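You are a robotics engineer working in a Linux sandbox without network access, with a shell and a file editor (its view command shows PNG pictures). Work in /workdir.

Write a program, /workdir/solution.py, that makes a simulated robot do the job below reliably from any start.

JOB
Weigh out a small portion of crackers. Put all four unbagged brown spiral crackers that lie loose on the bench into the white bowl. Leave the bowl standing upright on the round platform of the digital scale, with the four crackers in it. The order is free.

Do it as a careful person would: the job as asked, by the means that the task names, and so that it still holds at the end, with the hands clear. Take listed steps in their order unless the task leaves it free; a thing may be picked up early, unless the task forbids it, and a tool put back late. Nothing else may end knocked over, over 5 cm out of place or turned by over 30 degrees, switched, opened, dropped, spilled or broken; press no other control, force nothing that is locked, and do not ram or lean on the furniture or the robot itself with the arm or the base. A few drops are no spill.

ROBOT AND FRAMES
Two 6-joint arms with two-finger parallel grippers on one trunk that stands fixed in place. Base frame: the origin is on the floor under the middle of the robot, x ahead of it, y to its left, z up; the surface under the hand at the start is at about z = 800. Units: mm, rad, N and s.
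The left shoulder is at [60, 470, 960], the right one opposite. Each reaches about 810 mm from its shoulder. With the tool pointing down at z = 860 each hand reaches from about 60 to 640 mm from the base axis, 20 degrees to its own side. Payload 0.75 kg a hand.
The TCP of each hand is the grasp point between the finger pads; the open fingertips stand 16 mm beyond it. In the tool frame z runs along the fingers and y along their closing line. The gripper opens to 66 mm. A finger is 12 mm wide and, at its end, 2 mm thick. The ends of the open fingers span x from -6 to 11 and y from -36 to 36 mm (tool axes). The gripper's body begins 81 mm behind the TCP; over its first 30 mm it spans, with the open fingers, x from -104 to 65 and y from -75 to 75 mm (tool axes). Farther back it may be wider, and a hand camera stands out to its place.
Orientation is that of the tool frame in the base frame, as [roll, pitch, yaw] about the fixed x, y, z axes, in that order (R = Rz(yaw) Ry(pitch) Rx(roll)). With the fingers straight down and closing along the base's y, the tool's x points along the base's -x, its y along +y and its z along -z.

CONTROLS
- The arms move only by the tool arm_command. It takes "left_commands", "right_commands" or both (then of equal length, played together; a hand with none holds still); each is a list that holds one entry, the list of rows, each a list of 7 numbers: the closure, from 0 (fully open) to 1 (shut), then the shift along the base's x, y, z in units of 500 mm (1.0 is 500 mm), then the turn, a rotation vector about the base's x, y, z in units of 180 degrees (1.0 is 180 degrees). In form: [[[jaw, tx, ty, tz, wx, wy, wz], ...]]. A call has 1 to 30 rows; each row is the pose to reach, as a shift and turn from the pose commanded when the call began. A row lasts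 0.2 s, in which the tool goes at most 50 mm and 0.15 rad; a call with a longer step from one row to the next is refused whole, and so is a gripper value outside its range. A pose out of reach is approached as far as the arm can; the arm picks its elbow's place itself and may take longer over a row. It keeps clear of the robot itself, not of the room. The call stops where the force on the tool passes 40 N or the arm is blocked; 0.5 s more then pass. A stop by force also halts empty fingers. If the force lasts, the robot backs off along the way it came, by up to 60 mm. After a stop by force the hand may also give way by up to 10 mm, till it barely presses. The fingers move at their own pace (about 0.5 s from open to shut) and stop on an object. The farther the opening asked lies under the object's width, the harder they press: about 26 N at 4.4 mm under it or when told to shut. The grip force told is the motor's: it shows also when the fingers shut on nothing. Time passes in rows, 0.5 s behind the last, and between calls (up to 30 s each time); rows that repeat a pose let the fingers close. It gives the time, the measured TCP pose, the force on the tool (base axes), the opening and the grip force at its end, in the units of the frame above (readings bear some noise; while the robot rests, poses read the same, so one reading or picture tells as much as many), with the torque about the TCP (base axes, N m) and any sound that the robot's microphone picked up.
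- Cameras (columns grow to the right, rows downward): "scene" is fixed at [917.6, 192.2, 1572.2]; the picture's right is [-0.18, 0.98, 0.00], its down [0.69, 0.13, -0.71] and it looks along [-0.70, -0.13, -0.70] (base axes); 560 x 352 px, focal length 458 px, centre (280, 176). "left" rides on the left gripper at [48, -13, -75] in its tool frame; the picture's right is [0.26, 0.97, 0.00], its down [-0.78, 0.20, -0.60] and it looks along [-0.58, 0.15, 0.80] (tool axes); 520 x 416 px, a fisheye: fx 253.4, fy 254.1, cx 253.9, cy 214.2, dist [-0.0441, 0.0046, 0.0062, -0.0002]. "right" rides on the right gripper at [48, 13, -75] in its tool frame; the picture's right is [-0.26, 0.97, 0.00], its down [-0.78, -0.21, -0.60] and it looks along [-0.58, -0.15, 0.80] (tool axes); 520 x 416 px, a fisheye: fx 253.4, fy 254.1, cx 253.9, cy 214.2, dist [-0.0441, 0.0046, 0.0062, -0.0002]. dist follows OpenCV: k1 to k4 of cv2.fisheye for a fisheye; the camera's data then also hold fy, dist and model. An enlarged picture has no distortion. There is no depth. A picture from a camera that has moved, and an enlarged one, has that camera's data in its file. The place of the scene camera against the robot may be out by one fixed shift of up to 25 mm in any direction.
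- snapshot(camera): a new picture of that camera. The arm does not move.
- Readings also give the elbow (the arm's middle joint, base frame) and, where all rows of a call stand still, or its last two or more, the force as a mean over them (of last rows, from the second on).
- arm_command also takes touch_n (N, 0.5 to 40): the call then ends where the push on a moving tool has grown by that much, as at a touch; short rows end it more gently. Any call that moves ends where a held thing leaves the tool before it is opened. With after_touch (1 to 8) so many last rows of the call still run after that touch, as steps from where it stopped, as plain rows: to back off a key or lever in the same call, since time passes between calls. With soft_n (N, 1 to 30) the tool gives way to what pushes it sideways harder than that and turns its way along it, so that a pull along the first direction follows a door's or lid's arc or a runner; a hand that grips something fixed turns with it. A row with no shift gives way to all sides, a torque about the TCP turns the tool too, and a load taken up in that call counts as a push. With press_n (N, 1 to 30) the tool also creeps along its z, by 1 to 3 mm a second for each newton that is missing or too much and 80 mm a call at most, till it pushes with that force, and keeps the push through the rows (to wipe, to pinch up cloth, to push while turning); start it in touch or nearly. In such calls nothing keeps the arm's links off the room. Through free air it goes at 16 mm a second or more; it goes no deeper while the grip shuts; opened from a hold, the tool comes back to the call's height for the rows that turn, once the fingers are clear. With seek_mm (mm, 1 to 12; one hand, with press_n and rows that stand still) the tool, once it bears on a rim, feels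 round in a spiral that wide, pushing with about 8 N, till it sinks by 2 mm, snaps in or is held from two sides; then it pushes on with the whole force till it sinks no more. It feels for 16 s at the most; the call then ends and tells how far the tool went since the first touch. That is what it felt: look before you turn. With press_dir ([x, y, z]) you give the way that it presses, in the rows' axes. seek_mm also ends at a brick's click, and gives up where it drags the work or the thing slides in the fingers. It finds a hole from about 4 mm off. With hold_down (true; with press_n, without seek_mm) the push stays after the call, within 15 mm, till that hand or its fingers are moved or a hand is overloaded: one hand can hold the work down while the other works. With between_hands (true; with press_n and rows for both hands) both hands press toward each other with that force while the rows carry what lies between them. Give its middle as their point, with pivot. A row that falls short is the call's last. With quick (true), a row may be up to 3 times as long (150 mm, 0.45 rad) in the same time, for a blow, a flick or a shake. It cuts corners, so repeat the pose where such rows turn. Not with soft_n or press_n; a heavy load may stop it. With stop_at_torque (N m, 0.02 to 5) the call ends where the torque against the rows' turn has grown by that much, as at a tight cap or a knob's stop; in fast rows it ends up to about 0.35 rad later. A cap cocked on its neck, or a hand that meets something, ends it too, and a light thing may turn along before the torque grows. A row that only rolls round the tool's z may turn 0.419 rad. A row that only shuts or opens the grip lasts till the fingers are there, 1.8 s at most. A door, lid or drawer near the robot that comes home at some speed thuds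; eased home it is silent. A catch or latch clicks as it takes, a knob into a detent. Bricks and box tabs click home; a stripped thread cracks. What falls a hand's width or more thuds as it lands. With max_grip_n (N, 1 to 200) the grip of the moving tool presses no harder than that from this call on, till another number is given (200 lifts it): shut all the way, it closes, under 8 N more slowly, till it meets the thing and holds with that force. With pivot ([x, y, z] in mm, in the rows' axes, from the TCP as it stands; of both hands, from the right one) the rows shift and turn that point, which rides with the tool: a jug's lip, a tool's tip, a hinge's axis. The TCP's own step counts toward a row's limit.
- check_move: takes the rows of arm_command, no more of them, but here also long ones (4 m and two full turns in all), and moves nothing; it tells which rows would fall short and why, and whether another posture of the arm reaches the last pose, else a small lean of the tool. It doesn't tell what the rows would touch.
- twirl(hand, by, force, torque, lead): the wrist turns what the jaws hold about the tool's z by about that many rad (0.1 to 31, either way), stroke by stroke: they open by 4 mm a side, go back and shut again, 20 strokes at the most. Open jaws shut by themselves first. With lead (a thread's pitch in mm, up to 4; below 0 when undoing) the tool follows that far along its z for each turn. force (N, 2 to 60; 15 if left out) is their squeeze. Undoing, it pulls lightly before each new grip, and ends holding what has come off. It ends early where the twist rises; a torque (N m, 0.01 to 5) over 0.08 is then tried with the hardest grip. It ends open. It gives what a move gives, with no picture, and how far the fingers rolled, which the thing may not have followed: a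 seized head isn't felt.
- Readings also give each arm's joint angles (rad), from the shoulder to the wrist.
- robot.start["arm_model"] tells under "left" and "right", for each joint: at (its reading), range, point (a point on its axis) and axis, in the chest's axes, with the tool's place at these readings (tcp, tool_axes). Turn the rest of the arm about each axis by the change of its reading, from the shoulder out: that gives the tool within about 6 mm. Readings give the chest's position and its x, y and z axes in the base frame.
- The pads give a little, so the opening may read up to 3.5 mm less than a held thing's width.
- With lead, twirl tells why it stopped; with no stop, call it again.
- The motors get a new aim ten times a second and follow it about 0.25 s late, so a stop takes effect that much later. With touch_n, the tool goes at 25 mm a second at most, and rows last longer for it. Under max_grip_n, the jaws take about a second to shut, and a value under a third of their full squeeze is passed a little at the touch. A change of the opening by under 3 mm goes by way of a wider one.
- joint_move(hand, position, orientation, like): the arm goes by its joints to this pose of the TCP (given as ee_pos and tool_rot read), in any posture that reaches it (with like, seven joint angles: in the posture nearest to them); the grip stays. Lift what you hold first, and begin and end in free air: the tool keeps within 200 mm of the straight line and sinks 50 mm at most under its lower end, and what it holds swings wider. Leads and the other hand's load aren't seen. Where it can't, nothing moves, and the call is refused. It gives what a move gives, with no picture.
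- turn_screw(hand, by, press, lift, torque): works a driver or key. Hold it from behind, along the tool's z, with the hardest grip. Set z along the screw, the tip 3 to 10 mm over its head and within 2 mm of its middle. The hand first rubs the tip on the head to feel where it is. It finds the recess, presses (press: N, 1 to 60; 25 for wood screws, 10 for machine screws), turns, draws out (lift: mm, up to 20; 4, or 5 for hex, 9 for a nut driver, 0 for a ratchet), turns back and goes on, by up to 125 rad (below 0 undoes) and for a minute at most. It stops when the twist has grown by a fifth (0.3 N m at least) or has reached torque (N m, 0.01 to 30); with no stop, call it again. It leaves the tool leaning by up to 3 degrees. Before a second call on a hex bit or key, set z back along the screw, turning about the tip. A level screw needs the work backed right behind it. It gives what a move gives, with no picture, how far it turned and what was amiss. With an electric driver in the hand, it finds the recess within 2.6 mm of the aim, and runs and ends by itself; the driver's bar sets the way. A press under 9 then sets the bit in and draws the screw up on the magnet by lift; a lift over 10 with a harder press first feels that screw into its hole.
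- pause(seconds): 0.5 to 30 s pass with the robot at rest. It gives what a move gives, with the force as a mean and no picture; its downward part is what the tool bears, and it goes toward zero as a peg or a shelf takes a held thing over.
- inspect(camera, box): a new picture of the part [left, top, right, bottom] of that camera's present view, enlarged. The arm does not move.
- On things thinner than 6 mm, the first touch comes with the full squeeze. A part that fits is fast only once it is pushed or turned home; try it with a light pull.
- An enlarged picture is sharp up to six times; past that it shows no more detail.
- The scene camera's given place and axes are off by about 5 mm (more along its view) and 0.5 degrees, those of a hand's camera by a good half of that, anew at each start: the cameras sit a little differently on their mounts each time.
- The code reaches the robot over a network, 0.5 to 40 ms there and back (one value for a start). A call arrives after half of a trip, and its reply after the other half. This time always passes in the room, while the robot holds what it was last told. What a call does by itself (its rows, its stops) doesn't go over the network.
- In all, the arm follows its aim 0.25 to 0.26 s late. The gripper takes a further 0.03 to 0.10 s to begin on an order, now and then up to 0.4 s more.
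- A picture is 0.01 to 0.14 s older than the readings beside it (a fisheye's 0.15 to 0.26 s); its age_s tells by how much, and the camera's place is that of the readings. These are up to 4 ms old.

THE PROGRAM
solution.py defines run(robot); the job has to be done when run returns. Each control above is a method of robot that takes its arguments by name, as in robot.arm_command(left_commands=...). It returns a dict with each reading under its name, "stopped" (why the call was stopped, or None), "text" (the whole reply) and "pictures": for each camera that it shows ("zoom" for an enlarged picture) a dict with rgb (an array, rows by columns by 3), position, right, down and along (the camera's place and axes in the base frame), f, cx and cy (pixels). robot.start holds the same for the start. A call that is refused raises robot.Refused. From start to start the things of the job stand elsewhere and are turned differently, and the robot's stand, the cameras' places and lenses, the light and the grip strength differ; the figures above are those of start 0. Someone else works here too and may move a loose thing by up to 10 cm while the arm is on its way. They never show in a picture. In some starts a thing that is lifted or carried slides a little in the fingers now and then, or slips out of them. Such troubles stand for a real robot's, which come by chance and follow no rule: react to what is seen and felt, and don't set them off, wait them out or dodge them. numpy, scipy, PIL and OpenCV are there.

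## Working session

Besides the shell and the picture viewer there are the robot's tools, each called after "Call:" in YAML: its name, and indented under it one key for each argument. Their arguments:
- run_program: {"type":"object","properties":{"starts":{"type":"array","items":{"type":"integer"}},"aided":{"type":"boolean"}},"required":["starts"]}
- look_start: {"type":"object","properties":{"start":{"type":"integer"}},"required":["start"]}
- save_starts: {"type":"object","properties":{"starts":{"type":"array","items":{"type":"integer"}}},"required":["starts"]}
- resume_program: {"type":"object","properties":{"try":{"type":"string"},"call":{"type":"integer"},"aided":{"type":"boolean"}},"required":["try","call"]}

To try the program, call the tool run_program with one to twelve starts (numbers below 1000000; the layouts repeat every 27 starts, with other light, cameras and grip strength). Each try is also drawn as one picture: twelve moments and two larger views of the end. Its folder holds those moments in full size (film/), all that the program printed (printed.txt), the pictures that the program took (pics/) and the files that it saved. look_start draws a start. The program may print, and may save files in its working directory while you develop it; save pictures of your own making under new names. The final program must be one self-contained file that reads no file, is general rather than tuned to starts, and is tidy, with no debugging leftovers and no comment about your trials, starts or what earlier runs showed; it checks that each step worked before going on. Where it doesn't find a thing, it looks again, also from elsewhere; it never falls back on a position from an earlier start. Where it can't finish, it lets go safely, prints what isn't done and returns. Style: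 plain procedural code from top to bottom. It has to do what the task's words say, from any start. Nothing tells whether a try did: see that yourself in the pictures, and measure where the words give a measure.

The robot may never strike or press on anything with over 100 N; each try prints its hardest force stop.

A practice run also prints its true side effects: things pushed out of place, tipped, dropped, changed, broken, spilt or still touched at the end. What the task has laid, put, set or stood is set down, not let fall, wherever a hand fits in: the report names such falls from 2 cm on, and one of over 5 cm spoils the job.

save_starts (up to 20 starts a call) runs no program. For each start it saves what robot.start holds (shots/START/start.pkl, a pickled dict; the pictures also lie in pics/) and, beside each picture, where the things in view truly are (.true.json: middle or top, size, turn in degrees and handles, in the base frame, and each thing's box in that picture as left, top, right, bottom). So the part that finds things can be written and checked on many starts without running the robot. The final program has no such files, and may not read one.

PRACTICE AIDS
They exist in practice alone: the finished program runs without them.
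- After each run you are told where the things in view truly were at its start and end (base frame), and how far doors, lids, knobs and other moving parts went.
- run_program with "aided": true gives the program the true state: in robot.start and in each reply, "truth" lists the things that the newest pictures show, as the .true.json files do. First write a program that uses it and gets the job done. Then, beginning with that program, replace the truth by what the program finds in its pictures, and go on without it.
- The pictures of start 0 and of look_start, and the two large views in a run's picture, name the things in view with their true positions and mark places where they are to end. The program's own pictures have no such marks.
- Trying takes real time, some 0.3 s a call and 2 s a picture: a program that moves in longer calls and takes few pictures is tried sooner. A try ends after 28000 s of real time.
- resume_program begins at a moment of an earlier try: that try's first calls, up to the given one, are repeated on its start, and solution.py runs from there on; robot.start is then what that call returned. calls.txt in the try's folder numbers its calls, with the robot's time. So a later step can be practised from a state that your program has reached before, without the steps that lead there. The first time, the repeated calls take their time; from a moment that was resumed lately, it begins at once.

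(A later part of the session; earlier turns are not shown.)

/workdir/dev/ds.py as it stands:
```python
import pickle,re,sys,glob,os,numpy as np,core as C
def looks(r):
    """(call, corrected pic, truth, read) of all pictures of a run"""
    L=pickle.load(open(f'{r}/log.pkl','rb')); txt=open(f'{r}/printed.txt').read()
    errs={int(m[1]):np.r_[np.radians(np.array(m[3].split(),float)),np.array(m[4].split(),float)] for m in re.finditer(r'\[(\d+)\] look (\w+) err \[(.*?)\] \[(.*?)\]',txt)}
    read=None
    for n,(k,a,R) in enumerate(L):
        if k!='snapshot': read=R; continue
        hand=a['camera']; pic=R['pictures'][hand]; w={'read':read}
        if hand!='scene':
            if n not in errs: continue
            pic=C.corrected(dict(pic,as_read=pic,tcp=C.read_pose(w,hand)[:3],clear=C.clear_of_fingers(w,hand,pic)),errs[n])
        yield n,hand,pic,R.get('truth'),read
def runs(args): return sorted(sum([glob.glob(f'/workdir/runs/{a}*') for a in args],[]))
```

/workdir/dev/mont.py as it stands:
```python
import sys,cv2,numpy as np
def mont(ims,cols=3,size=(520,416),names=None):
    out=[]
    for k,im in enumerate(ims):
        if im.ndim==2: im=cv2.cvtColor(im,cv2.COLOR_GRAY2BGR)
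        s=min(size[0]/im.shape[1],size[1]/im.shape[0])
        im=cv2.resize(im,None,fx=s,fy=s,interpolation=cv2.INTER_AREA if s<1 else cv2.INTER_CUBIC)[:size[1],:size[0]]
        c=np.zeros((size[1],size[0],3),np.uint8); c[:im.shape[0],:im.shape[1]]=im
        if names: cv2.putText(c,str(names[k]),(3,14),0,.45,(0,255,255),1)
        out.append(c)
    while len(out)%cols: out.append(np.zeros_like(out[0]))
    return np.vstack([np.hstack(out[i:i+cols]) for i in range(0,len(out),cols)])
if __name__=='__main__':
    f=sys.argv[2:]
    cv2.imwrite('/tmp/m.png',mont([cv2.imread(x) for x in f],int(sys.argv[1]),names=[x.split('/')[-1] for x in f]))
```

```bash
cd /workdir/dev; cat p5_job.py
```

```text
# ---------------------------------------------------------------- looking

def clear_of_fingers(w, hand, pic):
    """The part of a hand picture that shows the room."""
    clear = np.zeros(pic["rgb"].shape[:2], np.uint8)
    cv2.circle(clear, (int(pic["cx"]), int(pic["cy"])), int(pic["f"]), 1, -1)
    pose = read_pose(w, hand)
    rail = np.array([[x, y, -81] for x in (-30, 25) for y in np.linspace(-75, 75, 9)])
    for part in [finger_points(w["read"][hand + "_finger_gap"], side) for side in (1, -1)] + [rail]:
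        outline = project(pic, pose[:3] + rotation(pose).apply(part))
        cv2.fillConvexPoly(clear, cv2.convexHull(outline.astype(np.int32)), 0)
    return cv2.erode(clear, disc(3))


def loose_crackers(w, pic):
    """The crackers in a picture that aren't in the bowl, each at the height of what it lies on."""
    eye, loose = pic["position"], []
    for cracker in find_crackers(pic):
        middle, ground = cracker["middle"], BENCH
        if w["edge"] is not None and middle[0] > w["edge"] + STOCK_DEPTH:
            continue
        if w["bowl"] is not None:
            if apart(at_level(eye, middle, w["bowl"][2] + BOWL_HEIGHT), w["bowl"]) < BOWL_RADIUS:
                continue
        if w["platform"] is not None:
            if apart(at_level(eye, middle, PLATFORM_TOP), w["platform"]) < PLATFORM_RADIUS:
                ground = PLATFORM_TOP
            elif beside_scale(w, at_level(eye, middle, SCALE_TOP)) < 0:
                ground = SCALE_TOP
        points = at_level(eye, cracker["points"], ground + CRACKER_HEIGHT / 2)
        loose.append(dict(cracker, points=points, middle=points.mean(0)))
    return loose


def locate_bowl(w, pic, within=135.0):
    """Updates the middle of the bowl's foot, on the bench or on the platform; says whether it was seen."""
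    score, rim = find_ring(pic, BOWL_RADIUS, BENCH + BOWL_HEIGHT, w["bowl"], within)
    if w["platform"] is not None and (w["bowl"] is None or beside_scale(w, w["bowl"]) < 25):
        high_score, high_rim = find_ring(pic, BOWL_RADIUS, PLATFORM_TOP + BOWL_HEIGHT, w["platform"], 60)
        if high_score > (score if beside_scale(w, rim) > 25 else min(score, 0.45)):
            score, rim = high_score, high_rim
    seen = score > (0.45 if w["bowl"] is None or apart(rim, w["bowl"]) < 20 else 0.53)
    if seen:
        w["bowl"] = rim - [0, 0, BOWL_HEIGHT]
    return seen


def confirm_bowl(w, pic):
    """Whether a close view of part of the rim shows the bowl about where it was; refines its place."""
    score, rim = find_ring(pic, BOWL_RADIUS, w["bowl"][2] + BOWL_HEIGHT, w["bowl"], 20)
    if score > 0.3:
        w["bowl"] = rim - [0, 0, BOWL_HEIGHT]
    return score > 0.3


def locate_scale(w, pic):
    """Updates the platform's middle and the way to the panel, if it has moved or this view is as close as any."""
    bowl = None if w["bowl"] is None else at_level(pic["position"], w["bowl"] + [0, 0, 40], PLATFORM_TOP)
    score, platform = find_ring(pic, PLATFORM_RADIUS, PLATFORM_TOP, w["platform"], 135.0, bowl)
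    red, panel = find_red_key(pic, platform)
    distance = np.linalg.norm(platform - pic["position"])
    if score > 0.5 and red > 0.12 and (w["platform"] is None or apart(platform, w["platform"]) > 25
                                       or distance < 1.15 * w["scale_seen_from"]):
        w.update(platform=platform, panel=panel, scale_seen_from=distance)


def look(w, hand):
    """A new hand picture with the camera's true place."""
    pic = on_its_mount(w, hand, w["robot"].snapshot(camera=hand)["pictures"][hand])
    pic = dict(pic, as_read=pic, tcp=read_pose(w, hand)[:3], clear=clear_of_fingers(w, hand, pic))
    if w["gap"][hand] > 0:
        w["looks"] += 1
        add_view(w, hand, pic)
    return corrected(pic, pose_error(w, hand, True))


def scene(w):
    pic = w["robot"].snapshot(camera="scene")["pictures"]["scene"]
    return dict(pic, position=pic["position"] + w["scene_shift"])


def align_scene(w, pic):
    """Shifts the scene camera so that it shows the crackers where the hands' cameras did."""
    shifts = [close["middle"] - far["middle"] for far in loose_crackers(w, pic)
              for close in [nearest_cracker(w["loose"], far["middle"], 45)] if close is not None]
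    if len(shifts) > 2:
        w["scene_shift"] = w["scene_shift"] + np.median(shifts, axis=0)


def watch_bowl(w):
    """Follows the bowl with the scene camera if it has been moved; says whether it was seen."""
    from_afar = dict(w)
    seen = locate_bowl(from_afar, scene(w))
    if apart(from_afar["bowl"], w["bowl"]) > 20:
        w["bowl"] = from_afar["bowl"]
    return seen


def note_things(w, pic):
    """Brings the places of the bowl, the scale and the loose crackers up to date from a view from above."""
    locate_bowl(w, pic)
    locate_scale(w, pic)
    fresh = loose_crackers(w, pic)
    w["loose"] = fresh + [old for old in w["loose"] if nearest_cracker(fresh, old["middle"], 45) is None
                          and not shows_bare(w, pic, old["middle"])]
    return fresh


def nearest_cracker(crackers, place, within):
    close = [cracker for cracker in crackers if apart(cracker["middle"], place) < within]
    return min(close, key=lambda cracker: apart(cracker["middle"], place), default=None)


def shows_bare(w, pic, place):
    """Whether the picture shows that no cracker lies at this place."""
    colours, seen, _ = top_view(pic, place[2], 3.0, (place[:2] - 24, place[:2] + 24))
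    hidden = w["bowl"] is not None and apart(
        at_level(pic["position"], place, w["bowl"][2] + BOWL_HEIGHT), w["bowl"]) < BOWL_RADIUS + 20
    return seen.all() and not hidden and np.mean(colours[..., 1] < 0.45) < 0.1


def look_at(w, hand, point, distance):
    """Points the fingers at a place from that far and takes a picture; after a setback, from another side."""
    ahead = bearing(hand, point)
    yaws, leans, towards = combinations(ahead + np.arange(-1.5, 1.6, 0.5), np.arange(0, 0.95, 0.1),
                                        ahead + np.arange(-3, 4) * np.pi / 3)
    poses = backed(tip_poses(point, yaws, leans, towards), distance)
    costs = pose_costs(w, hand, poses, [0, 20], OPEN + 20) + 8 * leans ** 2
    costs += (yaws - ahead - (0, 1, -1)[w["setbacks"] % 3]) ** 2
    if not np.isfinite(costs.min()):
        raise RuntimeError(f"the {hand} hand can't get a view of {np.round(point)}")
    park(w, OTHER[hand])
    travel(w, hand, poses[costs.argmin()])
    return look(w, hand)


def survey(w, wide):
    """Looks over the bench afresh with the scene camera, then with each hand from several high places."""
    stations = [(260, 170, 0.0), (400, 190, -0.5), (390, 370, 0.0)]
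    if wide:
        stations += [(330, 590, 0.5), (480, 400, -1.2), (330, 100, -1.8), (200, 60, -0.6)]
        for hand in SIDE:
            park(w, hand)
    pics = [scene(w)]
    w.update(loose=[], bowl=None)
    note_things(w, pics[0])
    for hand in SIDE:
        rise(w, hand, HIGH - 5, 32.0)
        for x, y, yaw in stations:
            travel(w, hand, np.array([x, y * SIDE[hand], HIGH, 0, 0, yaw * SIDE[hand]]))
            pics.append(look(w, hand))
        park(w, hand)
        pics.append(look(w, hand))
    pics = [corrected(pic, w["errors"][pic["view"]]) if "view" in pic else pic for pic in pics]
    w.update(loose=[], jar=find_jar(pics), edge=find_bench_edge(pics))
    for pic in pics:
        note_things(w, pic)
    align_scene(w, pics[0])


# ---------------------------------------------------------------- the crackers

def holds_on(cracker, yaws):
    """At each yaw, the point between the fingers from which the cracker is least apt to slide out of them,
    its width there, and how apt that is."""
    corners = cracker["points"][cv2.convexHull(cracker["points"][:, :2].astype(np.float32), returnPoints=False)[:, 0]]
    outline = np.vstack(np.linspace(corners, np.roll(corners, 1, axis=0), 10)) - cracker["middle"]
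    offsets = np.arange(-16.0, 17.0, 2.0)[:, None]
    along, across = ((outline @ direction(angles).T)[:, None] for angles in (yaws, yaws + np.pi / 2))
    touched = np.where(abs(along - offsets) < 6, across, 0)
    widths, middles = np.ptp(touched, axis=0), (touched.max(0) + touched.min(0)) / 2
    taper = widths - ndimage.minimum_filter(widths, (11, 7), mode="nearest")
    risks = taper + (offsets / 6) ** 2 + widths.max(0) / 2.5
    best = (risks.argmin(0), np.arange(len(yaws)))
    points = direction(yaws) * offsets[best[0]] + direction(yaws + np.pi / 2) * middles[best][:, None]
    return cracker["middle"] + points, widths[best], risks[best] - risks.min()


def other_crackers(w, cracker):
    return [other["middle"] for other in w["loose"] if 30 < apart(other["middle"], cracker["middle"]) < 220]


def plan_grasp(w, hand, cracker, shift=0.0):
    """The cheapest way to take a cracker by two edges, once it is shifted by so much: cost, pose and opening."""
    place = cracker["middle"] + shift
    turns = bearing(hand, place) + np.arange(-2.5, 2.55, 0.1)
    points, widths, risks = holds_on(cracker, turns)
    holds, leans = combinations(np.flatnonzero((risks < 5) & (widths < OPEN - 10)),
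                                GRASP_LEAN + np.array([-0.05, 0, 0.05, 0.1]))
    if not len(holds):
        return np.inf, None, OPEN
    poses = standing_poses(points[holds] + shift - [0, 0, CRACKER_HEIGHT / 2], turns[holds], leans)
    costs = pose_costs(w, hand, poses, [1, 40, 80], OPEN - 8, crackers=other_crackers(w, cracker))
    costs += risks[holds] + ((leans - GRASP_LEAN) / 0.06) ** 2
    for missed in w["missed"]:
        costs += (apart(missed, place) < 25) * (1.2 + (abs(turns[holds] - missed[5]) < 0.15))
    if w["edge"] is not None:
        costs += max(w["edge"] + 70 - place[0], 0) / 5
    return costs.min(), poses[costs.argmin()], widths[holds[costs.argmin()]] + 10


def free_spot(w, places, radius, crackers):
    """Whether a round thing would be on the bench and clear of the scale, the jar and these crackers."""
    free = beside_scale(w, places) > radius
    for middle, size in [(w["jar"], JAR_RADIUS)] + [(middle, 30) for middle in crackers]:
        if middle is not None:
            free &= apart(places, middle) > radius + size
    return free & (places[..., 0] - radius > (w["edge"] or w["platform"][0] - 200))


def plan_slide(w, hand, cracker):
    """The cheapest way to slide a cracker under the fingertips to a better place: cost with the grasp that
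    follows, pose and shift."""
    middle, others = cracker["middle"], other_crackers(w, cracker)
    ahead = bearing(hand, middle)
    yaws, leans = combinations(ahead + np.arange(-1.5, 1.6, 0.5), np.arange(-0.45, 0.65, 0.15))
    poses = standing_poses(middle + [0, 0, CRACKER_HEIGHT / 2], yaws, leans)
    first = pose_costs(w, hand, poses, [1, 40, 80], SLIDING_GAP) + 6 * leans ** 2
    poses, first = poses[first.argsort()[:12]], np.sort(first)[:12]
    best = (np.inf, None, None)
    for way, length in zip(*combinations(ahead + np.arange(8) * np.pi / 4, [35, 60, 90, 130])):
        shift = length * direction(way)
        track = middle + np.linspace(0.3, 1, 6)[:, None] * shift
        effort = 2.3 + length / 30
        if (effort + first[0] < best[0] and free_spot(w, track, 28, others).all()
                and apart(track, w["bowl"]).min() > BOWL_RADIUS + 5):
            costs = first + pose_costs(w, hand, shifted(poses, shift), [1, 80], SLIDING_GAP)
            cost = effort + costs.min() + plan_grasp(w, hand, cracker, shift)[0]
            if cost < best[0]:
                best = (cost, poses[costs.argmin()], shift)
    return best


def plan_release(w, hand, start, gap):
    """The cheapest way for a cracker from start into the bowl, low over the rim: its cost, and the poses
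    outside the rim, inside it and just over the pile."""
    yaws, leans, aside = combinations(bearing(hand, w["bowl"]) + np.arange(-2.0, 2.1, 0.25),
                                      np.arange(-0.64, 0.65, 0.08), [0, 6, 12])
    slant = wrap(np.arctan2(w["bowl"][1] - start[1], w["bowl"][0] - start[0]) - yaws)
    inwards = direction(yaws + np.copysign(BESIDE_FINGERS, slant))
    foot = w["bowl"] + np.outer(25 * abs(np.sin(leans - GRASP_LEAN)), [0, 0, 1])
    pile = BOWL_FLOOR + 6 + 3.5 * min(w["in_bowl"], CRACKERS - 1)
    offsets = [[0, 0, BOWL_HEIGHT + 12] - (BOWL_RADIUS + 12) * inwards, [0, 0, BOWL_HEIGHT + 6] - 30 * inwards,
               [0, 0, pile] + direction(yaws) * (aside * np.sign(leans))[:, None]]
    ways = np.array([tip_poses(foot + offset, yaws, leans, yaws) for offset in offsets])
    costs = pose_costs(w, hand, ways[-1], [0, 30, 60, 90], gap + 10, bowl="hollow")
    costs += 16 * (leans - GRASP_LEAN) ** 2 + aside / 8 + 0.6 * abs(abs(slant) - BESIDE_FINGERS)
    return costs.min(), ways[:, costs.argmin()]


def hand_for_cracker(w, cracker):
    """The cost of bringing this cracker to the bowl, and the hand that does it best."""
    options = []
    for hand in SIDE:
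        take, lay = plan_grasp(w, hand, cracker)[0], plan_release(w, hand, cracker["middle"], 45)[0]
        if take > EASY and np.isfinite(lay):
            take = min(take, plan_slide(w, hand, cracker)[0])
        options.append((take + lay + apart(cracker["middle"], w["bowl"]) / 100, hand))
    return min(options)


def forget_cracker(w, place):
    w["loose"] = [other for other in w["loose"] if apart(other["middle"], place) > 20]


def grips(w, hand, least_width):
    return w["read"][hand + "_finger_gap"] > least_width and w["read"][hand + "_finger_force"] > 0.35


def check_cracker_held(w, hand):
    if not grips(w, hand, 20):
        raise RuntimeError("the cracker isn't held across its width")


def reach_down(w, hand, place, pose, gap):
    """Brings the fingertips down to a pose at the cracker, following it by eye; returns where they stand."""
    w["missed"].append(pose)
    travel(w, hand, backed(pose, 80))
    if watch_bowl(w) and room(w, hand, np.linspace(pose, backed(pose, 80), 3), min(gap, OPEN - 8)).min() < -6:
        raise RuntimeError("the bowl has been moved into the hand's way")
    w["gap"][hand] = gap
    for back in (55, 28):
        home_in(w, hand, backed(pose, back))
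        pic = look(w, hand)
        seen = nearest_cracker(loose_crackers(w, pic), place, 40) or {"middle": place}
        if apart(seen["middle"], place) > 12 or shows_bare(w, pic, place):
            raise RuntimeError("the cracker isn't under the hand")
        pose, place = shifted(pose, seen["middle"] - place), seen["middle"]
    touch = touch_down(w, hand, pose)
    if touch[2] > pose[2] + 9.5:
        raise RuntimeError("the fingers met something that stands higher than a cracker")
    return touch


def slide_cracker(w, hand, place, pose, shift):
    """Rests the fingertips on a cracker and draws it over the bench."""
    touch = reach_down(w, hand, place, pose, SLIDING_GAP)
    drive(w, hand, np.r_[shift * (1 + 5 / np.linalg.norm(shift)), 0, 0, 0], 3.0)
    rise(w, hand, touch[2] + 20, 10.0)
    let_go(w, hand, 0)
    forget_cracker(w, place)
    if nearest_cracker(note_things(w, look_at(w, hand, place + shift, 160)), place + shift, 25) is None:
        raise RuntimeError("the cracker didn't follow the fingers")


def pick_cracker(w, hand, place, grasp, gap):
    touch = reach_down(w, hand, place, grasp, gap)
    ease_off(w, hand, 0.5)
    w["holding"] = ("cracker", touch)
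    set_gap(w, hand, 0, LIGHT_GRIP)
    check_cracker_held(w, hand)
    forget_cracker(w, place)
    ease_off(w, hand, -3.0)
    rise(w, hand, touch[2] + 20, 10.0)
    check_cracker_held(w, hand)
    w["missed"] = []


def fetch_cracker(w, hand, place):
    """Looks closely at the cracker near this place, then lays it in the bowl or slides it to a better place."""
    forget_cracker(w, place)
    cracker = nearest_cracker(note_things(w, look_at(w, hand, place, 140)), place, 40)
    if cracker is None:
        raise RuntimeError("the cracker isn't where it was last seen")
    cost, grasp, gap = plan_grasp(w, hand, cracker)
    slide_cost, pose, shift = plan_slide(w, hand, cracker) if cost > EASY else (np.inf, None, None)
    if slide_cost < cost:
        slide_cracker(w, hand, cracker["middle"], pose, shift)
    elif np.isfinite(cost):
        # After a miss, one fingertip and then the other is set a little lower.
        roll = 0.01 * SIDE[hand] * (0, -1, 1, -2, 2)[len(w["missed"]) % 5]
        grasp[3:5] += roll * direction(grasp[5])[:2]
        pick_cracker(w, hand, cracker["middle"], grasp, gap)
        lay_in_bowl(w, hand)
    else:
        raise RuntimeError(f"the {hand} hand has no room at the cracker")


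def carry_cracker(w, hand, goal):
    """Keeps the cracker close over the bench as far as the way is free, then lifts it to the goal."""
    here = true_pose(w, hand)
    way = np.linspace(here, np.r_[goal[:2], here[2], goal[3:]], 40)
    gaps = room(w, hand, way, 45)
    free = np.logical_and.accumulate(gaps > np.minimum(np.maximum.accumulate(gaps) - 2, 40))
    if apart(way[free][-1], here) > 15:
        home_in(w, hand, way[free][-1], 22.0)
    up = raised(hand, way[free][-1], goal[2])
    way = np.vstack([np.linspace(way[free][-1], up, 10), np.linspace(up, goal, 20)])
    gaps = room(w, hand, way, 45)
    if gaps.min() < min(gaps[0], gaps[-1], 10) - 2:
        move(w, hand, backed(way[0], 80), 14.0)
        travel(w, hand, backed(goal, 30), 22.0)
    rise(w, hand, goal[2], 18.0)
    home_in(w, hand, goal, 22.0)
    check_cracker_held(w, hand)


def brown_in_bowl(w, pic):
    """The area of cracker that shows on the bowl's floor."""
    colours, seen, places = top_view(pic, w["bowl"][2] + 12, 2.0, (w["bowl"][:2] - 60, w["bowl"][:2] + 60))
    red, _, blue = np.moveaxis(cv2.blur(colours, (5, 5)), 2, 0)
    return 4 * np.sum(seen & (apart(places, w["bowl"]) < 58) & (blue < 0.45) & (red > 1.15 * blue))


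def check_bowl(w, hand):
    """Looks into the bowl and round it."""
    pic = look_at(w, hand, w["bowl"], 180)
    if not locate_bowl(w, pic):
        w["bowl"] = None
        raise RuntimeError("the bowl isn't where it was last seen")
    note_things(w, pic)
    if brown_in_bowl(w, pic) < 400:
        w["in_bowl"] = 0


def lay_in_bowl(w, hand):
    gap = w["read"][hand + "_finger_gap"]
    watch_bowl(w)
    for _ in range(4):
        planned = w["bowl"]
        cost, way = plan_release(w, hand, w["holding"][1], gap)
        if not np.isfinite(cost):
            raise RuntimeError(f"the {hand} hand can't reach into the bowl")
        carry_cracker(w, hand, raised(hand, way[0], BENCH))
        pic = look(w, hand)
        if not (locate_bowl(w, pic) or confirm_bowl(w, pic) or watch_bowl(w)):
            w["bowl"] = None
            raise RuntimeError("the bowl isn't where it was last seen")
        if apart(w["bowl"], planned) < 15:
            break
    else:
        raise RuntimeError("the bowl isn't under the hand")
    _, inside, release = shifted(way, w["bowl"] - planned)
    home_in(w, hand, np.array([inside, backed(release, 12)]), 26.0)
    home_in(w, hand, release, 9.0)
    check_cracker_held(w, hand)
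    let_go(w, hand, 10)
    w["in_bowl"] += 1
    check_bowl(w, hand)


def let_go(w, hand, wider):
    """Opens the fingers by so much, draws them back and opens them fully."""
    set_gap(w, hand, w["read"][hand + "_finger_gap"] + wider)
    w["holding"] = None
    move(w, hand, raised(hand, backed(true_pose(w, hand), 100), BENCH), 12.0)
    set_gap(w, hand, OPEN)


# ---------------------------------------------------------------- the bowl

def rim_poses(foot, sides, flips):
    """Poses that pinch the bowl's wall at these bearings from its middle, the fingers along the wall."""
    points = foot + direction(sides) * (np.interp(PINCH_HEIGHT, *BOWL_WALL) - 1) + [0, 0, PINCH_HEIGHT]
    return tip_poses(points, sides + flips, np.full(len(sides), WALL_SLOPE), sides + np.pi)


def plan_carry(w, hand, goal):
    """The cheapest way to take the bowl by its rim and stand it at the goal: cost and the two poses."""
    turns, flips = combinations(np.arange(-1.8, 1.9, 0.2), [-np.pi / 2, -1.5 * np.pi])
    takes, leaves = (rim_poses(foot, bearing(hand, foot) + np.pi + turns, flips) for foot in (w["bowl"], goal))
    first, last = (pose_costs(w, hand, poses, [0, 40, 80], RIM_GAP, bowl="held")
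                   + np.where(reachable(hand, shifted(poses, [0, 0, 60])), turns ** 2, np.inf)
                   for poses in (takes, leaves))
    costs = np.where(flips[:, None] == flips, first[:, None] + last + (takes[:, 5:] - leaves[:, 5]) ** 2, np.inf)
    take, leave = np.unravel_index(costs.argmin(), costs.shape)
    return costs.min(), takes[take], leaves[leave]


def hand_for_bowl(w, goal):
    """The cost of carrying the bowl to the goal, and the hand that does it best."""
    return min((plan_carry(w, hand, goal)[0], hand) for hand in SIDE)


def take_bowl(w, hand, goal):
    """Pinches the bowl's wall; returns the pose that will stand the bowl's middle at the goal."""
    check_bowl(w, hand)
    planned = w["bowl"]
    cost, take, leave = plan_carry(w, hand, goal)
    if not np.isfinite(cost):
        raise RuntimeError(f"the {hand} hand can't carry the bowl there")
    travel(w, hand, backed(take, 100))
    home_in(w, hand, backed(take, 70))
    if not locate_bowl(w, look(w, hand), 110) or apart(w["bowl"], planned) > 15:
        raise RuntimeError("the bowl isn't under the hand")
    take = shifted(take, w["bowl"] - planned)
    w["gap"][hand] = RIM_GAP
    for back in (40, 14, 0):
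        home_in(w, hand, backed(take, back), 9.0)
    w["holding"] = ("bowl", take)
    for gap in (20, 13, 7):
        set_gap(w, hand, gap)
    if not 0.8 < set_gap(w, hand, 0) < 9:
        raise RuntimeError("the bowl's wall isn't between the fingers")
    confirm_bowl(w, look(w, hand))
    take = true_pose(w, hand)
    turn = Rotation.from_rotvec([0, 0, leave[5] - take[5]])
    return as_pose(hand, goal + turn.apply(take[:3] - w["bowl"]), turn * rotation(take))


def set_down(w, hand, pose, level):
    """Carries what the hand holds at this level to a pose, and lets go once it is borne there."""
    rise(w, hand, level, 10.0)
    home_in(w, hand, raised(hand, pose, level), 18.0)
    touch_down(w, hand, pose)
    ease_off(w, hand, 2.0)
    let_go(w, hand, 22)


def stand_on_scale(w, hand):
    note_things(w, look_at(w, hand, w["platform"], 150))
    planned = w["platform"]
    leave = take_bowl(w, hand, planned)
    set_down(w, hand, shifted(leave, w["platform"] - planned), leave[2] + 20)
    w["bowl"] = w["platform"]
    check_bowl(w, hand)


def bowl_on_scale(w):
    return w["bowl"] is not None and w["bowl"][2] > BENCH + 1


def shift_bowl(w, cost_of):
    """Moves the bowl to a free place on the bench if that makes the next step much easier; says whether it did."""
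    present = cost_of(w)
    if present < HARD:
        return False
    nearest = min([w["bowl"][0], w["platform"][0] - 110] + [cracker["middle"][0] + 40 for cracker in w["loose"]])
    options = []
    for x, y in zip(*combinations(nearest + np.arange(0, 81, 40), np.arange(-160, 161, 40))):
        spot = np.array([x, y, BENCH])
        if free_spot(w, spot, BOWL_RADIUS + 12, [cracker["middle"] for cracker in w["loose"]]):
            cost, hand = hand_for_bowl(w, spot)
            options.append((cost + cost_of(dict(w, bowl=spot)) + apart(spot, w["bowl"]) / 100, hand, x, y))
    if not options or not min(options)[0] + 4 < present:
        return False
    _, hand, x, y = min(options)
    spot = np.array([x, y, BENCH])
    leave = take_bowl(w, hand, spot)
    past_scale = beside_scale(w, np.linspace(w["bowl"], spot, 20)).min() < BOWL_RADIUS + 10
    set_down(w, hand, leave, leave[2] + 22 + past_scale * (PLATFORM_TOP - BENCH))
    w["bowl"] = spot
    check_bowl(w, hand)
    return True


# ---------------------------------------------------------------- the job

def recover(w):
    """Puts back what is still held, frees the hand and looks at where things have got to."""
    hand = w["active"]
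    here = true_pose(w, hand)
    thing, taken_at = w["holding"] or (None, None)
    if thing and grips(w, hand, 1.0):
        level = here[2]
        if thing == "cracker" and apart(here, taken_at) > 20:
            level = max(level, PLATFORM_TOP + BOWL_HEIGHT + TIP + 15)
        set_down(w, hand, taken_at, level)
        here = taken_at
    elif thing or here[2] < BENCH + 130:
        let_go(w, hand, 22)
    if thing:
        w["searched"] = False
    if w["bowl"] is None or w["platform"] is None:
        return
    known = len(w["loose"])
    note_things(w, look_at(w, hand, np.r_[here[:2], BENCH], 200))
    if thing == "cracker" and len(w["loose"]) <= known and apart(here, w["bowl"]) < BOWL_RADIUS + 30:
        w["in_bowl"] += 1
    if thing == "bowl":
        w["bowl"] = None


def strays_seen(w):
    """With the hands out of the way, whether the scene camera shows a loose cracker that isn't known yet."""
    for hand in SIDE:
        park(w, hand)
    strays = [cracker for cracker in note_things(dict(w), scene(w))
              if nearest_cracker(w["loose"], cracker["middle"], 45) is None]
    w["loose"] = w["loose"] + strays
    return bool(strays)


def next_step(w):
    """Does what comes next; returns False when nothing is left to do."""
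    if w["bowl"] is None or w["platform"] is None:
        w["surveys"] += 1
        survey(w, wide=w["surveys"] > 1)
        return w["surveys"] < 6
    if w["in_bowl"] + len(w["loose"]) < CRACKERS and not w["searched"]:
        w["searched"] = True
        survey(w, wide=True)
        return True
    for cracker in sorted(w["loose"], key=lambda cracker: apart(cracker["middle"], w["bowl"])):
        cost, hand = hand_for_cracker(w, cracker)
        if not bowl_on_scale(w) and hand_for_cracker(dict(w, bowl=w["platform"]), cracker)[0] < min(cost - 0.5, HARD):
            continue
        if shift_bowl(w, lambda world: hand_for_cracker(world, cracker)[0]):
            return True
        if np.isfinite(cost):
            fetch_cracker(w, hand, cracker["middle"])
            return True
    if bowl_on_scale(w) and apart(w["bowl"], w["platform"]) < CENTRED:
        return strays_seen(w)
    if not shift_bowl(w, lambda world: hand_for_bowl(world, w["platform"])[0]):
        stand_on_scale(w, hand_for_bowl(w, w["platform"])[1])
    return True


def attempt(action, w, *arguments):
    """Runs an action; a setback is printed and gives None."""
    try:
        return action(w, *arguments)
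    except (RuntimeError, w["robot"].Refused) as setback:
        print("Setback:", setback)
        w["setbacks"] += 1


def run(robot):
    w = {"robot": robot, "read": robot.start, "gap": {hand: OPEN for hand in SIDE}, "active": "left",
         "holding": None, "looks": 0, "views": [], "features": [], "marks": [], "errors": np.zeros((0, 6)),
         "bowl": None, "platform": None, "jar": None, "edge": None, "loose": [], "in_bowl": 0,
         "missed": [], "setbacks": 0, "surveys": 0, "searched": False, "scene_shift": np.zeros(3)}
    w["aim"] = {hand: read_pose(w, hand) for hand in SIDE}
    w["camera_shifts"] = {hand: [] for hand in SIDE}
    for hand in SIDE:
        on_its_mount(w, hand, robot.start["pictures"][hand])
    for _ in range(40):
        more = attempt(next_step, w)
        if more is False:
            break
        if more is None:
            attempt(recover, w)
        for _ in range(3):
            if w["holding"]:
                attempt(recover, w)
        if w["holding"]:
            attempt(let_go, w, w["active"], 22)
    for hand in SIDE:
        attempt(park, w, hand)
    inside = max(min(w["in_bowl"], CRACKERS - len(w["loose"])), 0)
    if inside < CRACKERS:
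        print(f"Not done: only {inside} of the {CRACKERS} crackers are known to be in the bowl.")
    if not bowl_on_scale(w):
        print("Not done: the bowl isn't seen standing on the scale's platform.")
    elif inside == CRACKERS:
        print("Done: the bowl stands on the scale with the four crackers in it.")
```

```bash
cd /workdir/dev; cat ed.py p9_dev.py t_fp.py; cat rep.py | head -80; ls ../runs | tail -30
```

```text
import re
def sub(f,a,b):
    s=open(f).read(); assert s.count(a)==1,(f,a,s.count(a)); open(f,'w').write(s.replace(a,b))
def put(f,name,text):
    """replace top-level function"""
    s=open(f).read(); m=re.search(r'^def '+name+r'\(.*?(?=\n\n\n|\n*\Z)',s,re.S|re.M); assert m,name
    open(f,'w').write(s[:m.start()]+text.strip('\n')+s[m.end():])


# ======== DEV ========
import pickle, time, traceback
np.set_printoptions(suppress=True, linewidth=220, precision=1)
_LOG = []; _W = {}
def _fmt(p): return f"{np.round(p[:3],1)} {np.round(np.degrees(p[3:]),1)}"
class _Rob:
    def __init__(s, r): s._r = r; s.start = r.start; s.Refused = r.Refused; s.n = 0; _LOG.append(('start', {}, r.start))
    def __getattr__(s, k):
        def f(**a):
            s.n += 1
            r = getattr(s._r, k)(**a); _LOG.append((k, a, r))
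            if r.get('truth') and k == 'snapshot':
                t = [(x['name'][:6], [int(v) for v in x['centre']], x['tilt']) for x in r['truth'] if x['name'] in ('spiral cracker', 'weighing bowl')]
                new = [x for x in t if x not in _W.setdefault('t', [])]
                if new: print('      TRUTH', new); _W['t'] += new
            return r
        return f
def _wrap(name, post):
    g = globals(); f = g.get(name)
    if f is None: return
    def h(*a, **k):
        if post is None: print(f"[{a[0]['robot'].n} t={a[0]['read']['time_s']}] {name}", *[np.round(x, 2) if isinstance(x, (np.ndarray, float)) else x for x in a[1:] if not isinstance(x, dict)])
        r = f(*a, **k)
        if post: post(r, *a, **k)
        return r
    g[name] = h
def _send(r, w, hand, poses, **k):
    R = w['read']; print(f"    .{w['robot'].n} {hand[0]} true {_fmt(true_pose(w,hand))} lag {_fmt(read_pose(w,hand)-w['aim'][hand])} F {np.array(R.get(hand+'_mean force',R[hand+'_wrist_force']))} gap {R[hand+'_finger_gap']} {R[hand+'_finger_force']}", *[l for l in R['text'].split('\n') if 'sound' in l or 'heard' in l])
def _look(r, w, hand):
    e = pose_error(w, hand, True); n = len(w['views']) - 1
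    print(f"  [{w['robot'].n}] look {hand} err {np.degrees(e[:3])} {e[3:]} links {sum(f[1]==n for f in w['features'])} {sum(f[1]==n for f in w['marks'])}")
_wrap('send', _send); _wrap('look', _look)
_wrap('find_ring', lambda r, pic, rad, *a, **k: print(f"      ring {rad} {r[0]:.2f} {r[1]}") if (r[0] > .3 or (len(a) == 3 and a[2] == 20)) and not pic.get('quiet') else 0)
_wrap('note_things', lambda r, w, pic: print('   things bowl', w['bowl'], 'plat', w['platform'], 'loose', *[c['middle'] for c in w['loose']], [len(c['points']) for c in r]))
_wrap('confirm_bowl', lambda r, w, p: print('   confirm', r, w['bowl']))
_wrap('watch_bowl', lambda r, w: print('   watch', r, w['bowl']))
_wrap('align_scene', lambda r, w, p: print('   align', w['scene_shift']))
_wrap('find_jar', lambda r, p: print('   jar', r))
_wrap('brown_in_bowl', lambda r, *a: print('   brown', r))
_wrap('nearest_cracker', lambda r, c, p, within: print('   cracker', r and (r['middle'], len(r['points']))) if within == 40 else 0)
import sys
def _top(): return not sys._getframe(3).f_code.co_name.startswith(('hand_for', '<genexpr', 'plan_'))
_wrap('plan_grasp', lambda r, *a: print('   grasp', r[1] is not None and _fmt(r[1]), round(r[0], 1), round(r[2])) if _top() else 0)
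_wrap('plan_slide', lambda r, *a: print('   slide', r[1] is not None and _fmt(r[1]), round(r[0], 1), r[2]) if _top() else 0)
_wrap('find_bench_edge', lambda r, p: print('   edge', r))
_wrap('touch_down', lambda r, w, h, g: print('   touch', _fmt(r - g)))
_wrap('plan_release', lambda r, *a: print('   release', a[1], *map(_fmt, r[1]), round(r[0], 1)) if _top() else 0)
_wrap('plan_carry', lambda r, *a: print('   carry', a[1], _fmt(r[1]), _fmt(r[2]), round(r[0], 1)) if _top() else 0)
_wrap('hand_for_cracker', lambda r, w, c: print('   option', c['middle'], w['bowl'], round(r[0], 1), r[1]))
for _n in ('survey', 'fetch_cracker', 'slide_cracker', 'pick_cracker', 'lay_in_bowl', 'take_bowl', 'set_down', 'touch_down', 'let_go', 'recover', 'check_bowl'): _wrap(_n, None)
_run = run
def run(robot):
    t = time.process_time()
    try: _run(_Rob(robot))
    except Exception: traceback.print_exc(file=__import__('sys').stdout); print('CRASH')
    finally: pickle.dump(_LOG, open('log.pkl', 'wb'))
    print('cpu', round(time.process_time() - t)); print(' ' * 3000)
from ds import *
import cv2
from mont import mont
from multiprocessing import Pool
def crop(pic,p):
    c,s,_=C.top_view(pic,802.5,0.8,(p[:2]-60,p[:2]+60)); return np.clip(c*200*(0.6+0.4*s[...,None]),0,255).astype(np.uint8)[...,::-1].copy()
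def f(r):
    fp=[];fn=[];tp=[]
    for n,hand,pic,T,read in looks(r):
        if T is None: continue
        eye=pic['position']
        cr=[np.array(t['centre']) for t in T if t['name']=='spiral cracker']
        bowl=[np.array(t['centre']) for t in T if t['name']=='weighing bowl']
        F=C.find_crackers(pic); name=r.split('/')[-1].replace('start','')+':'+str(n)
        for c in F:
            d=np.linalg.norm(c['middle']-eye)
            if all(C.apart(C.at_level(eye,t,802.5),c['middle'])>40 for t in cr): fp.append((name+' '+str(c['middle'][:2].astype(int)),crop(pic,c['middle']),c.get('dbg'),d))
            else: tp.append((name,c.get('dbg'),d))
        for t in cr:
            if t[2]<805 and t[2]>790 and (hand=='scene' or C.apart(t,eye)<0.7*(eye[2]-800)) and all(C.apart(t,c['middle'])>40 for c in F) and C.top_view(pic,802.5,2.,(t[:2]-30,t[:2]+30))[1].all(): fn.append((name,crop(pic,t)))
    return fp,fn,tp
if __name__=='__main__':
    R=Pool(2).map(f,runs(sys.argv[1:])); fp,fn,tp=(sum([r[k] for r in R],[]) for k in range(3))
    print('fp',len(fp),'fn',len(fn),'tp',len(tp)); pickle.dump((fp,fn,tp),open('/tmp/fp.pkl','wb'))
    print([x[0] for x in fp][:60])
    A=fp[:40]+fn[:20]
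    if A: cv2.imwrite('/tmp/m.png',mont([x[1] for x in A],10,(150,150),[x[0].split(' ')[0]+('' if ' ' in x[0] else ' FN') for x in A]))
import sys,re,pickle,numpy as np,glob
np.set_printoptions(suppress=True,precision=1)
runs=sorted(sum([glob.glob(f'/workdir/runs/{a}*') for a in sys.argv[1:]],[]),key=lambda r:(r.split('_')[0],int(r.split('start')[-1])))
for r in runs:
    L=pickle.load(open(r+'/log.pkl','rb')); txt=open(r+'/printed.txt').read()
    g=[]
    for i,(k,a,R) in enumerate(L):
        if 'max_grip_n' in a and a.get('left_commands',a.get('right_commands'))[0][0][0]==1:
            h='left' if 'left_commands' in a else 'right'
            g.append(f"{i}{h[0]}:{R[h+'_finger_gap']}/{R[h+'_finger_force']:.0f}")
    print(r.split('/')[-1],len(L),' '.join(g))
    last=''
    T={}
    for k,a,R in L:
        for t in R.get('truth') or []: T[t['name'],tuple(t['size'][:2]) if t['name']=='spiral cracker' else 0]=t
    if T:
        b=np.array(T['weighing bowl',0]['centre']); print('      bowl off',b-T['round scale platform',0]['centre'],T['weighing bowl',0]['tilt'],'slides',txt.count('slide_cracker'),'touch',re.findall(r'touch \[ *\S+ +\S+ +(\S+) *\]',txt))
    for l in txt.split('\n'):
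        m=re.match(r' *[.\[](\d+)',l)
        if m: last=m[1]
        if re.match(r'Setback|CRASH|Not done|Done|Trace|\w+Error',l) or 'heard' in l: print('    ',last,l.strip()[:110] if 'heard' not in l else l[l.index('heard'):])
027_start21
027_start23
027_start4
028_start0
029_start15
029_start16
029_start17
029_start18
029_start20
029_start21
029_start23
029_start24
029_start25
029_start4
030_start10
030_start22
031_start101
031_start102
031_start103
031_start104
031_start105
031_start106
031_start107
031_start108
031_start109
031_start110
032_start105
033_start105
034_start105
035_start106
```

```bash
cd /workdir/dev; cat ds.py; cat p.sh; cd ../runs; . ../dev/p.sh; p 031_start105 150 300 | grep -v '^    \.' | cut -c1-220 | head -120; df -h /workdir | tail -1
```

```text
import pickle,re,sys,glob,os,numpy as np,core as C
def looks(r):
    """(call, corrected pic, truth, read) of all pictures of a run"""
    L=pickle.load(open(f'{r}/log.pkl','rb')); txt=open(f'{r}/printed.txt').read()
    errs={int(m[1]):np.r_[np.radians(np.array(m[3].split(),float)),np.array(m[4].split(),float)] for m in re.finditer(r'\[(\d+)\] look (\w+) err \[(.*?)\] \[(.*?)\]',txt)}
    read=None
    for n,(k,a,R) in enumerate(L):
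        if k!='snapshot': read=R; continue
        hand=a['camera']; pic=R['pictures'][hand]; w={'read':read}
        if hand!='scene':
            if n not in errs: continue
            pic=C.corrected(dict(pic,as_read=pic,tcp=C.read_pose(w,hand)[:3],clear=C.clear_of_fingers(w,hand,pic)),errs[n])
        yield n,hand,pic,R.get('truth'),read
def runs(args): return sorted(sum([glob.glob(f'/workdir/runs/{a}*') for a in args],[]))
p () 
{ 
    echo "== $1";
    awk -v a=$2 -v b=$3 '{ if (match($0,/^ *[.\[][0-9]+/)) { s=substr($0,RSTART,RLENGTH); gsub(/[^0-9]/,"",s); n=s+0 } if (n>=a && n<=b && $0 !~ /ring/) print }' $1/printed.txt | cut -c1-165
}
== 031_start105
[152 t=184.0] check_bowl right
      TRUTH [('spiral', [335, -7, 816], 3)]
  [154] look right err [0.3 0.4 3.3] [-1.2 -0.5  0.5] links 26 0
   things bowl [342.7  -3.8 800. ] plat [433.5 169.3 836. ] loose [251.7 370.4 802.5] []
   brown 2560
   option [251.7 370.4 802.5] [342.7  -3.8 800. ] 7.0 left
   option [251.7 370.4 802.5] [433.5 169.3 836. ] 5.9 left
  [157] look left err [-1.  -1.1  2.9] [ 1.1 -3.9  1.1] links 62 0
   things bowl [346.2  -1.8 800. ] plat [434.1 168.1 836. ] loose [251.7 370.4 802.5] []
[157 t=193.8] take_bowl left [434.1 168.1 836. ]
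[157 t=193.8] check_bowl left
  [159] look left err [-1.5 -0.4  2.6] [-1.3 -5.4  0.8] links 40 0
   things bowl [343.3  -3.1 800. ] plat [434.1 168.1 836. ] loose [251.7 370.4 802.5] []
   brown 2396
   carry left [321.5  58.7 850.7] [-10.8  -3.8  19.5] [403.1 225.9 886.7] [-10.1  -5.4  28.2] 1.1
  [162] look left err [-1.5 -0.7  1.9] [-1.2 -5.7  2.4] links 42 0
      TRUTH [('spiral', [332, -4, 807], 0), ('weighi', [342, 3, 829], 0), ('spiral', [337, -3, 816], 3), ('spiral', [350, -6, 810], 8)]
  [170] look left err [-1.4 -0.7  1.8] [-1.2 -5.9  2.1] links 42 0
   confirm True [342.3   5.8 800. ]
[170 t=212.1] set_down left [404.5 218.  885.4  -0.2  -0.1   0.5] 905.38
[173 t=218.0] touch_down left [404.5 218.  885.4  -0.2  -0.1   0.5]
   touch [ 1.9 -1.5  1.6] [-1.2 -1.6  0.2]
[191 t=238.5] let_go left 22
[194 t=243.6] check_bowl left
      TRUTH [('spiral', [445, 153, 842], 0), ('weighi', [437, 165, 864], 0), ('spiral', [380, -81, 804], 173), ('spiral', [404, -79, 806], 173)]
  [196] look left err [-1.  -1.3  2.6] [ 1.5 -5.2  0. ] links 189 0
   things bowl [440.5 162.7 836. ] plat [434.1 168.1 836. ] loose [251.7 370.4 802.5] []
   brown 1372
   option [251.7 370.4 802.5] [440.5 162.7 836. ] 6.0 left
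   option [251.7 370.4 802.5] [440.5 162.7 836. ] 6.0 left
[196 t=247.4] fetch_cracker left [251.7 370.4 802.5]
  [198] look left err [-0.8 -1.8  2.7] [ 5.1 -3.4  1.7] links 52 2
   things bowl [440.5 162.7 836. ] plat [434.1 168.1 836. ] loose [254.4 370.9 802.5] [1626]
   cracker (array([254.4, 370.9, 802.5]), 1626)
   grasp [251.1 362.  816.1] [   2.8   -0.6 -101.5] 2.2 49
[198 t=251.3] pick_cracker left [254.4 370.9 802.5] [251.1 362.  816.    0.1  -0.   -1.8] 49.47
   watch True [440.5 162.7 836. ]
  [202] look left err [-0.9 -2.2  2.5] [ 3.9 -4.2  0.8] links 37 3
   cracker (array([254.8, 370.7, 802.5]), 1665)
  [204] look left err [-0.6 -2.1  2.2] [ 4.4 -4.2  1. ] links 52 3
   cracker (array([254.7, 371.4, 802.5]), 1722)
[204 t=258.9] touch_down left [251.5 362.6 816.    0.1  -0.   -1.8]
   touch [-0.3  1.3  1.2] [-0.2 -0.2  0.4]
[220 t=278.4] lay_in_bowl left
      TRUTH [('spiral', [245, 363, 820], 1)]
   watch True [440.5 162.7 836. ]
   release left [400.8 230.9 921.7] [-0.3  4.6  4. ] [426.3 188.5 915.7] [-0.3  4.6  4. ] [441.8 162.8 875.2] [-0.3  4.6  4. ] 0.3
      TRUTH [('spiral', [399, 233, 911], 2)]
  [226] look left err [-0.8 -1.6  2.4] [ 2.1 -5.2  1.8] links 52 3
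[228 t=289.3] let_go left 10
[231 t=294.5] check_bowl left
      TRUTH [('spiral', [442, 161, 847], 3)]
  [233] look left err [-1.  -1.4  2.6] [ 1.8 -4.8  0.9] links 223 0
   things bowl [440.7 162.8 836. ] plat [434.1 168.1 836. ] loose []
   brown 2028
   things bowl [435.  166.7 836. ] plat [434.1 168.1 836. ] loose [397.7 -76.2 802.5] [2695]
   option [397.7 -76.2 802.5] [440.7 162.8 836. ] 9.1 left
   option [397.7 -76.2 802.5] [440.7 162.8 836. ] 9.1 left
[235 t=300.8] fetch_cracker left [397.7 -76.2 802.5]
  [237] look left err [-1.9 -0.   2.5] [-2.5 -6.1  2.1] links 20 0
   things bowl [440.7 162.8 836. ] plat [434.1 168.1 836. ] loose [394.6 -81.4 802.5] [2604]
   cracker (array([394.6, -81.4, 802.5]), 2604)
   grasp [393.9 -77.6 816.1] [  -2.1   -5.3 -202. ] inf 61
   slide [394.5 -81.2 823.4] [-14.7  -8.9 -58.8] 6.3 [-46.7  76.9   0. ]
[237 t=305.8] slide_cracker left [394.6 -81.4 802.5] [394.5 -81.2 823.4  -0.3  -0.2  -1. ] [-46.7  76.9   0. ]
   watch True [440.7 162.8 836. ]
  [241] look left err [-2.  -0.1  2.4] [-2.6 -7.   3. ] links 13 0
   cracker (array([376.9, -79. , 802.5]), 1376)
Setback: the cracker isn't under the hand
[241 t=309.0] recover
[241 t=309.0] let_go left 22
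  [246] look left err [-2.1 -0.6  2.1] [-2.  -5.6  2.4] links 35 0
   things bowl [440.7 162.8 836. ] plat [434.1 168.1 836. ] loose [394.8 -80.2 802.5] [2555]
   option [394.8 -80.2 802.5] [440.7 162.8 836. ] 8.9 left
   option [394.8 -80.2 802.5] [440.7 162.8 836. ] 8.9 left
[246 t=317.6] fetch_cracker left [394.8 -80.2 802.5]
  [248] look left err [-1.9 -0.5  2.5] [-2.4 -7.3  2.8] links 92 0
   things bowl [440.7 162.8 836. ] plat [434.1 168.1 836. ] loose [395.7 -81.2 802.5] [2572]
   cracker (array([395.7, -81.2, 802.5]), 2572)
   grasp [393.  -76.8 816.1] [  -2.1   -5.3 -201.9] inf 62
   slide [394.4 -79.1 824. ] [-22.  -13.4 -58.7] 7.1 [-46.8  76.9   0. ]
[248 t=320.6] slide_cracker left [395.7 -81.2 802.5] [394.4 -79.1 824.   -0.4  -0.2  -1. ] [-46.8  76.9   0. ]
   watch False [440.7 162.8 836. ]
  [252] look left err [-2.2  0.2  2.3] [-2.3 -6.8  4. ] links 49 0
   cracker (array([411.1, -83.4, 802.5]), 1533)
Setback: the cracker isn't under the hand
[252 t=325.8] recover
[252 t=325.8] let_go left 22
  [257] look left err [-1.8 -0.2  2.8] [-1.3 -6.6  2.9] links 48 0
   things bowl [440.7 162.8 836. ] plat [434.1 168.1 836. ] loose [395.8 -81.5 802.5] [2547]
   option [395.8 -81.5 802.5] [440.7 162.8 836. ] 9.6 left
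   option [395.8 -81.5 802.5] [440.7 162.8 836. ] 9.6 left
[257 t=334.7] fetch_cracker left [395.8 -81.5 802.5]
  [259] look left err [-1.7 -0.1  2.5] [-1.5 -6.9  2.3] links 112 0
   things bowl [440.7 162.8 836. ] plat [434.1 168.1 836. ] loose [395.4 -81.3 802.5] [2631]
   cracker (array([395.4, -81.3, 802.5]), 2631)
   grasp [394.7 -77.4 816.1] [  -2.1   -5.3 -201.9] inf 61
   slide [394.1 -79.2 824. ] [-22.  -13.4 -58.7] 7.3 [-46.8  76.9   0. ]
[259 t=337.5] slide_cracker left [395.4 -81.3 802.5] [394.1 -79.2 824.   -0.4  -0.2  -1. ] [-46.8  76.9   0. ]
   watch False [440.7 162.8 836. ]
  [263] look left err [-2.3 -0.1  2.1] [-2.7 -6.7  3.5] links 34 0
   cracker (array([410.9, -83. , 802.5]), 1508)
Setback: the cracker isn't under the hand
[263 t=342.7] recover
[263 t=342.7] let_go left 22
  [268] look left err [-2.1 -0.5  2.4] [-2.  -6.2  2. ] links 84 0
   things bowl [440.7 162.8 836. ] plat [434.1 168.1 836. ] loose [395.6 -80.8 802.5] [2693]
   option [395.6 -80.8 802.5] [440.7 162.8 836. ] 8.9 left
   option [395.6 -80.8 802.5] [440.7 162.8 836. ] 8.9 left
[268 t=349.7] fetch_cracker left [395.6 -80.8 802.5]
  [270] look left err [-2.  -0.1  2.4] [-1.8 -6.   2.2] links 86 0
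   things bowl [440.7 162.8 836. ] plat [434.1 168.1 836. ] loose [395.5 -80.8 802.5] [2603]
   cracker (array([395.5, -80.8, 802.5]), 2603)
   grasp [394.7 -77.3 816.1] [  -2.1   -5.3 -201.9] inf 62
   slide [395.4 -80.6 823.4] [-14.7  -8.9 -58.7] 6.1 [-46.8  76.9   0. ]
[270 t=352.4] slide_cracker left [395.5 -80.8 802.5] [395.4 -80.7 823.4  -0.3  -0.2  -1. ] [-46.8  76.9   0. ]
   watch True [440.7 162.8 836. ]
  [274] look left err [-2.  -0.2  2.5] [-1.9 -6.4  2.7] links 45 0
   cracker (array([376.9, -78.6, 802.5]), 1355)
/dev/vda        252G  7.1G   75G   9% /
```

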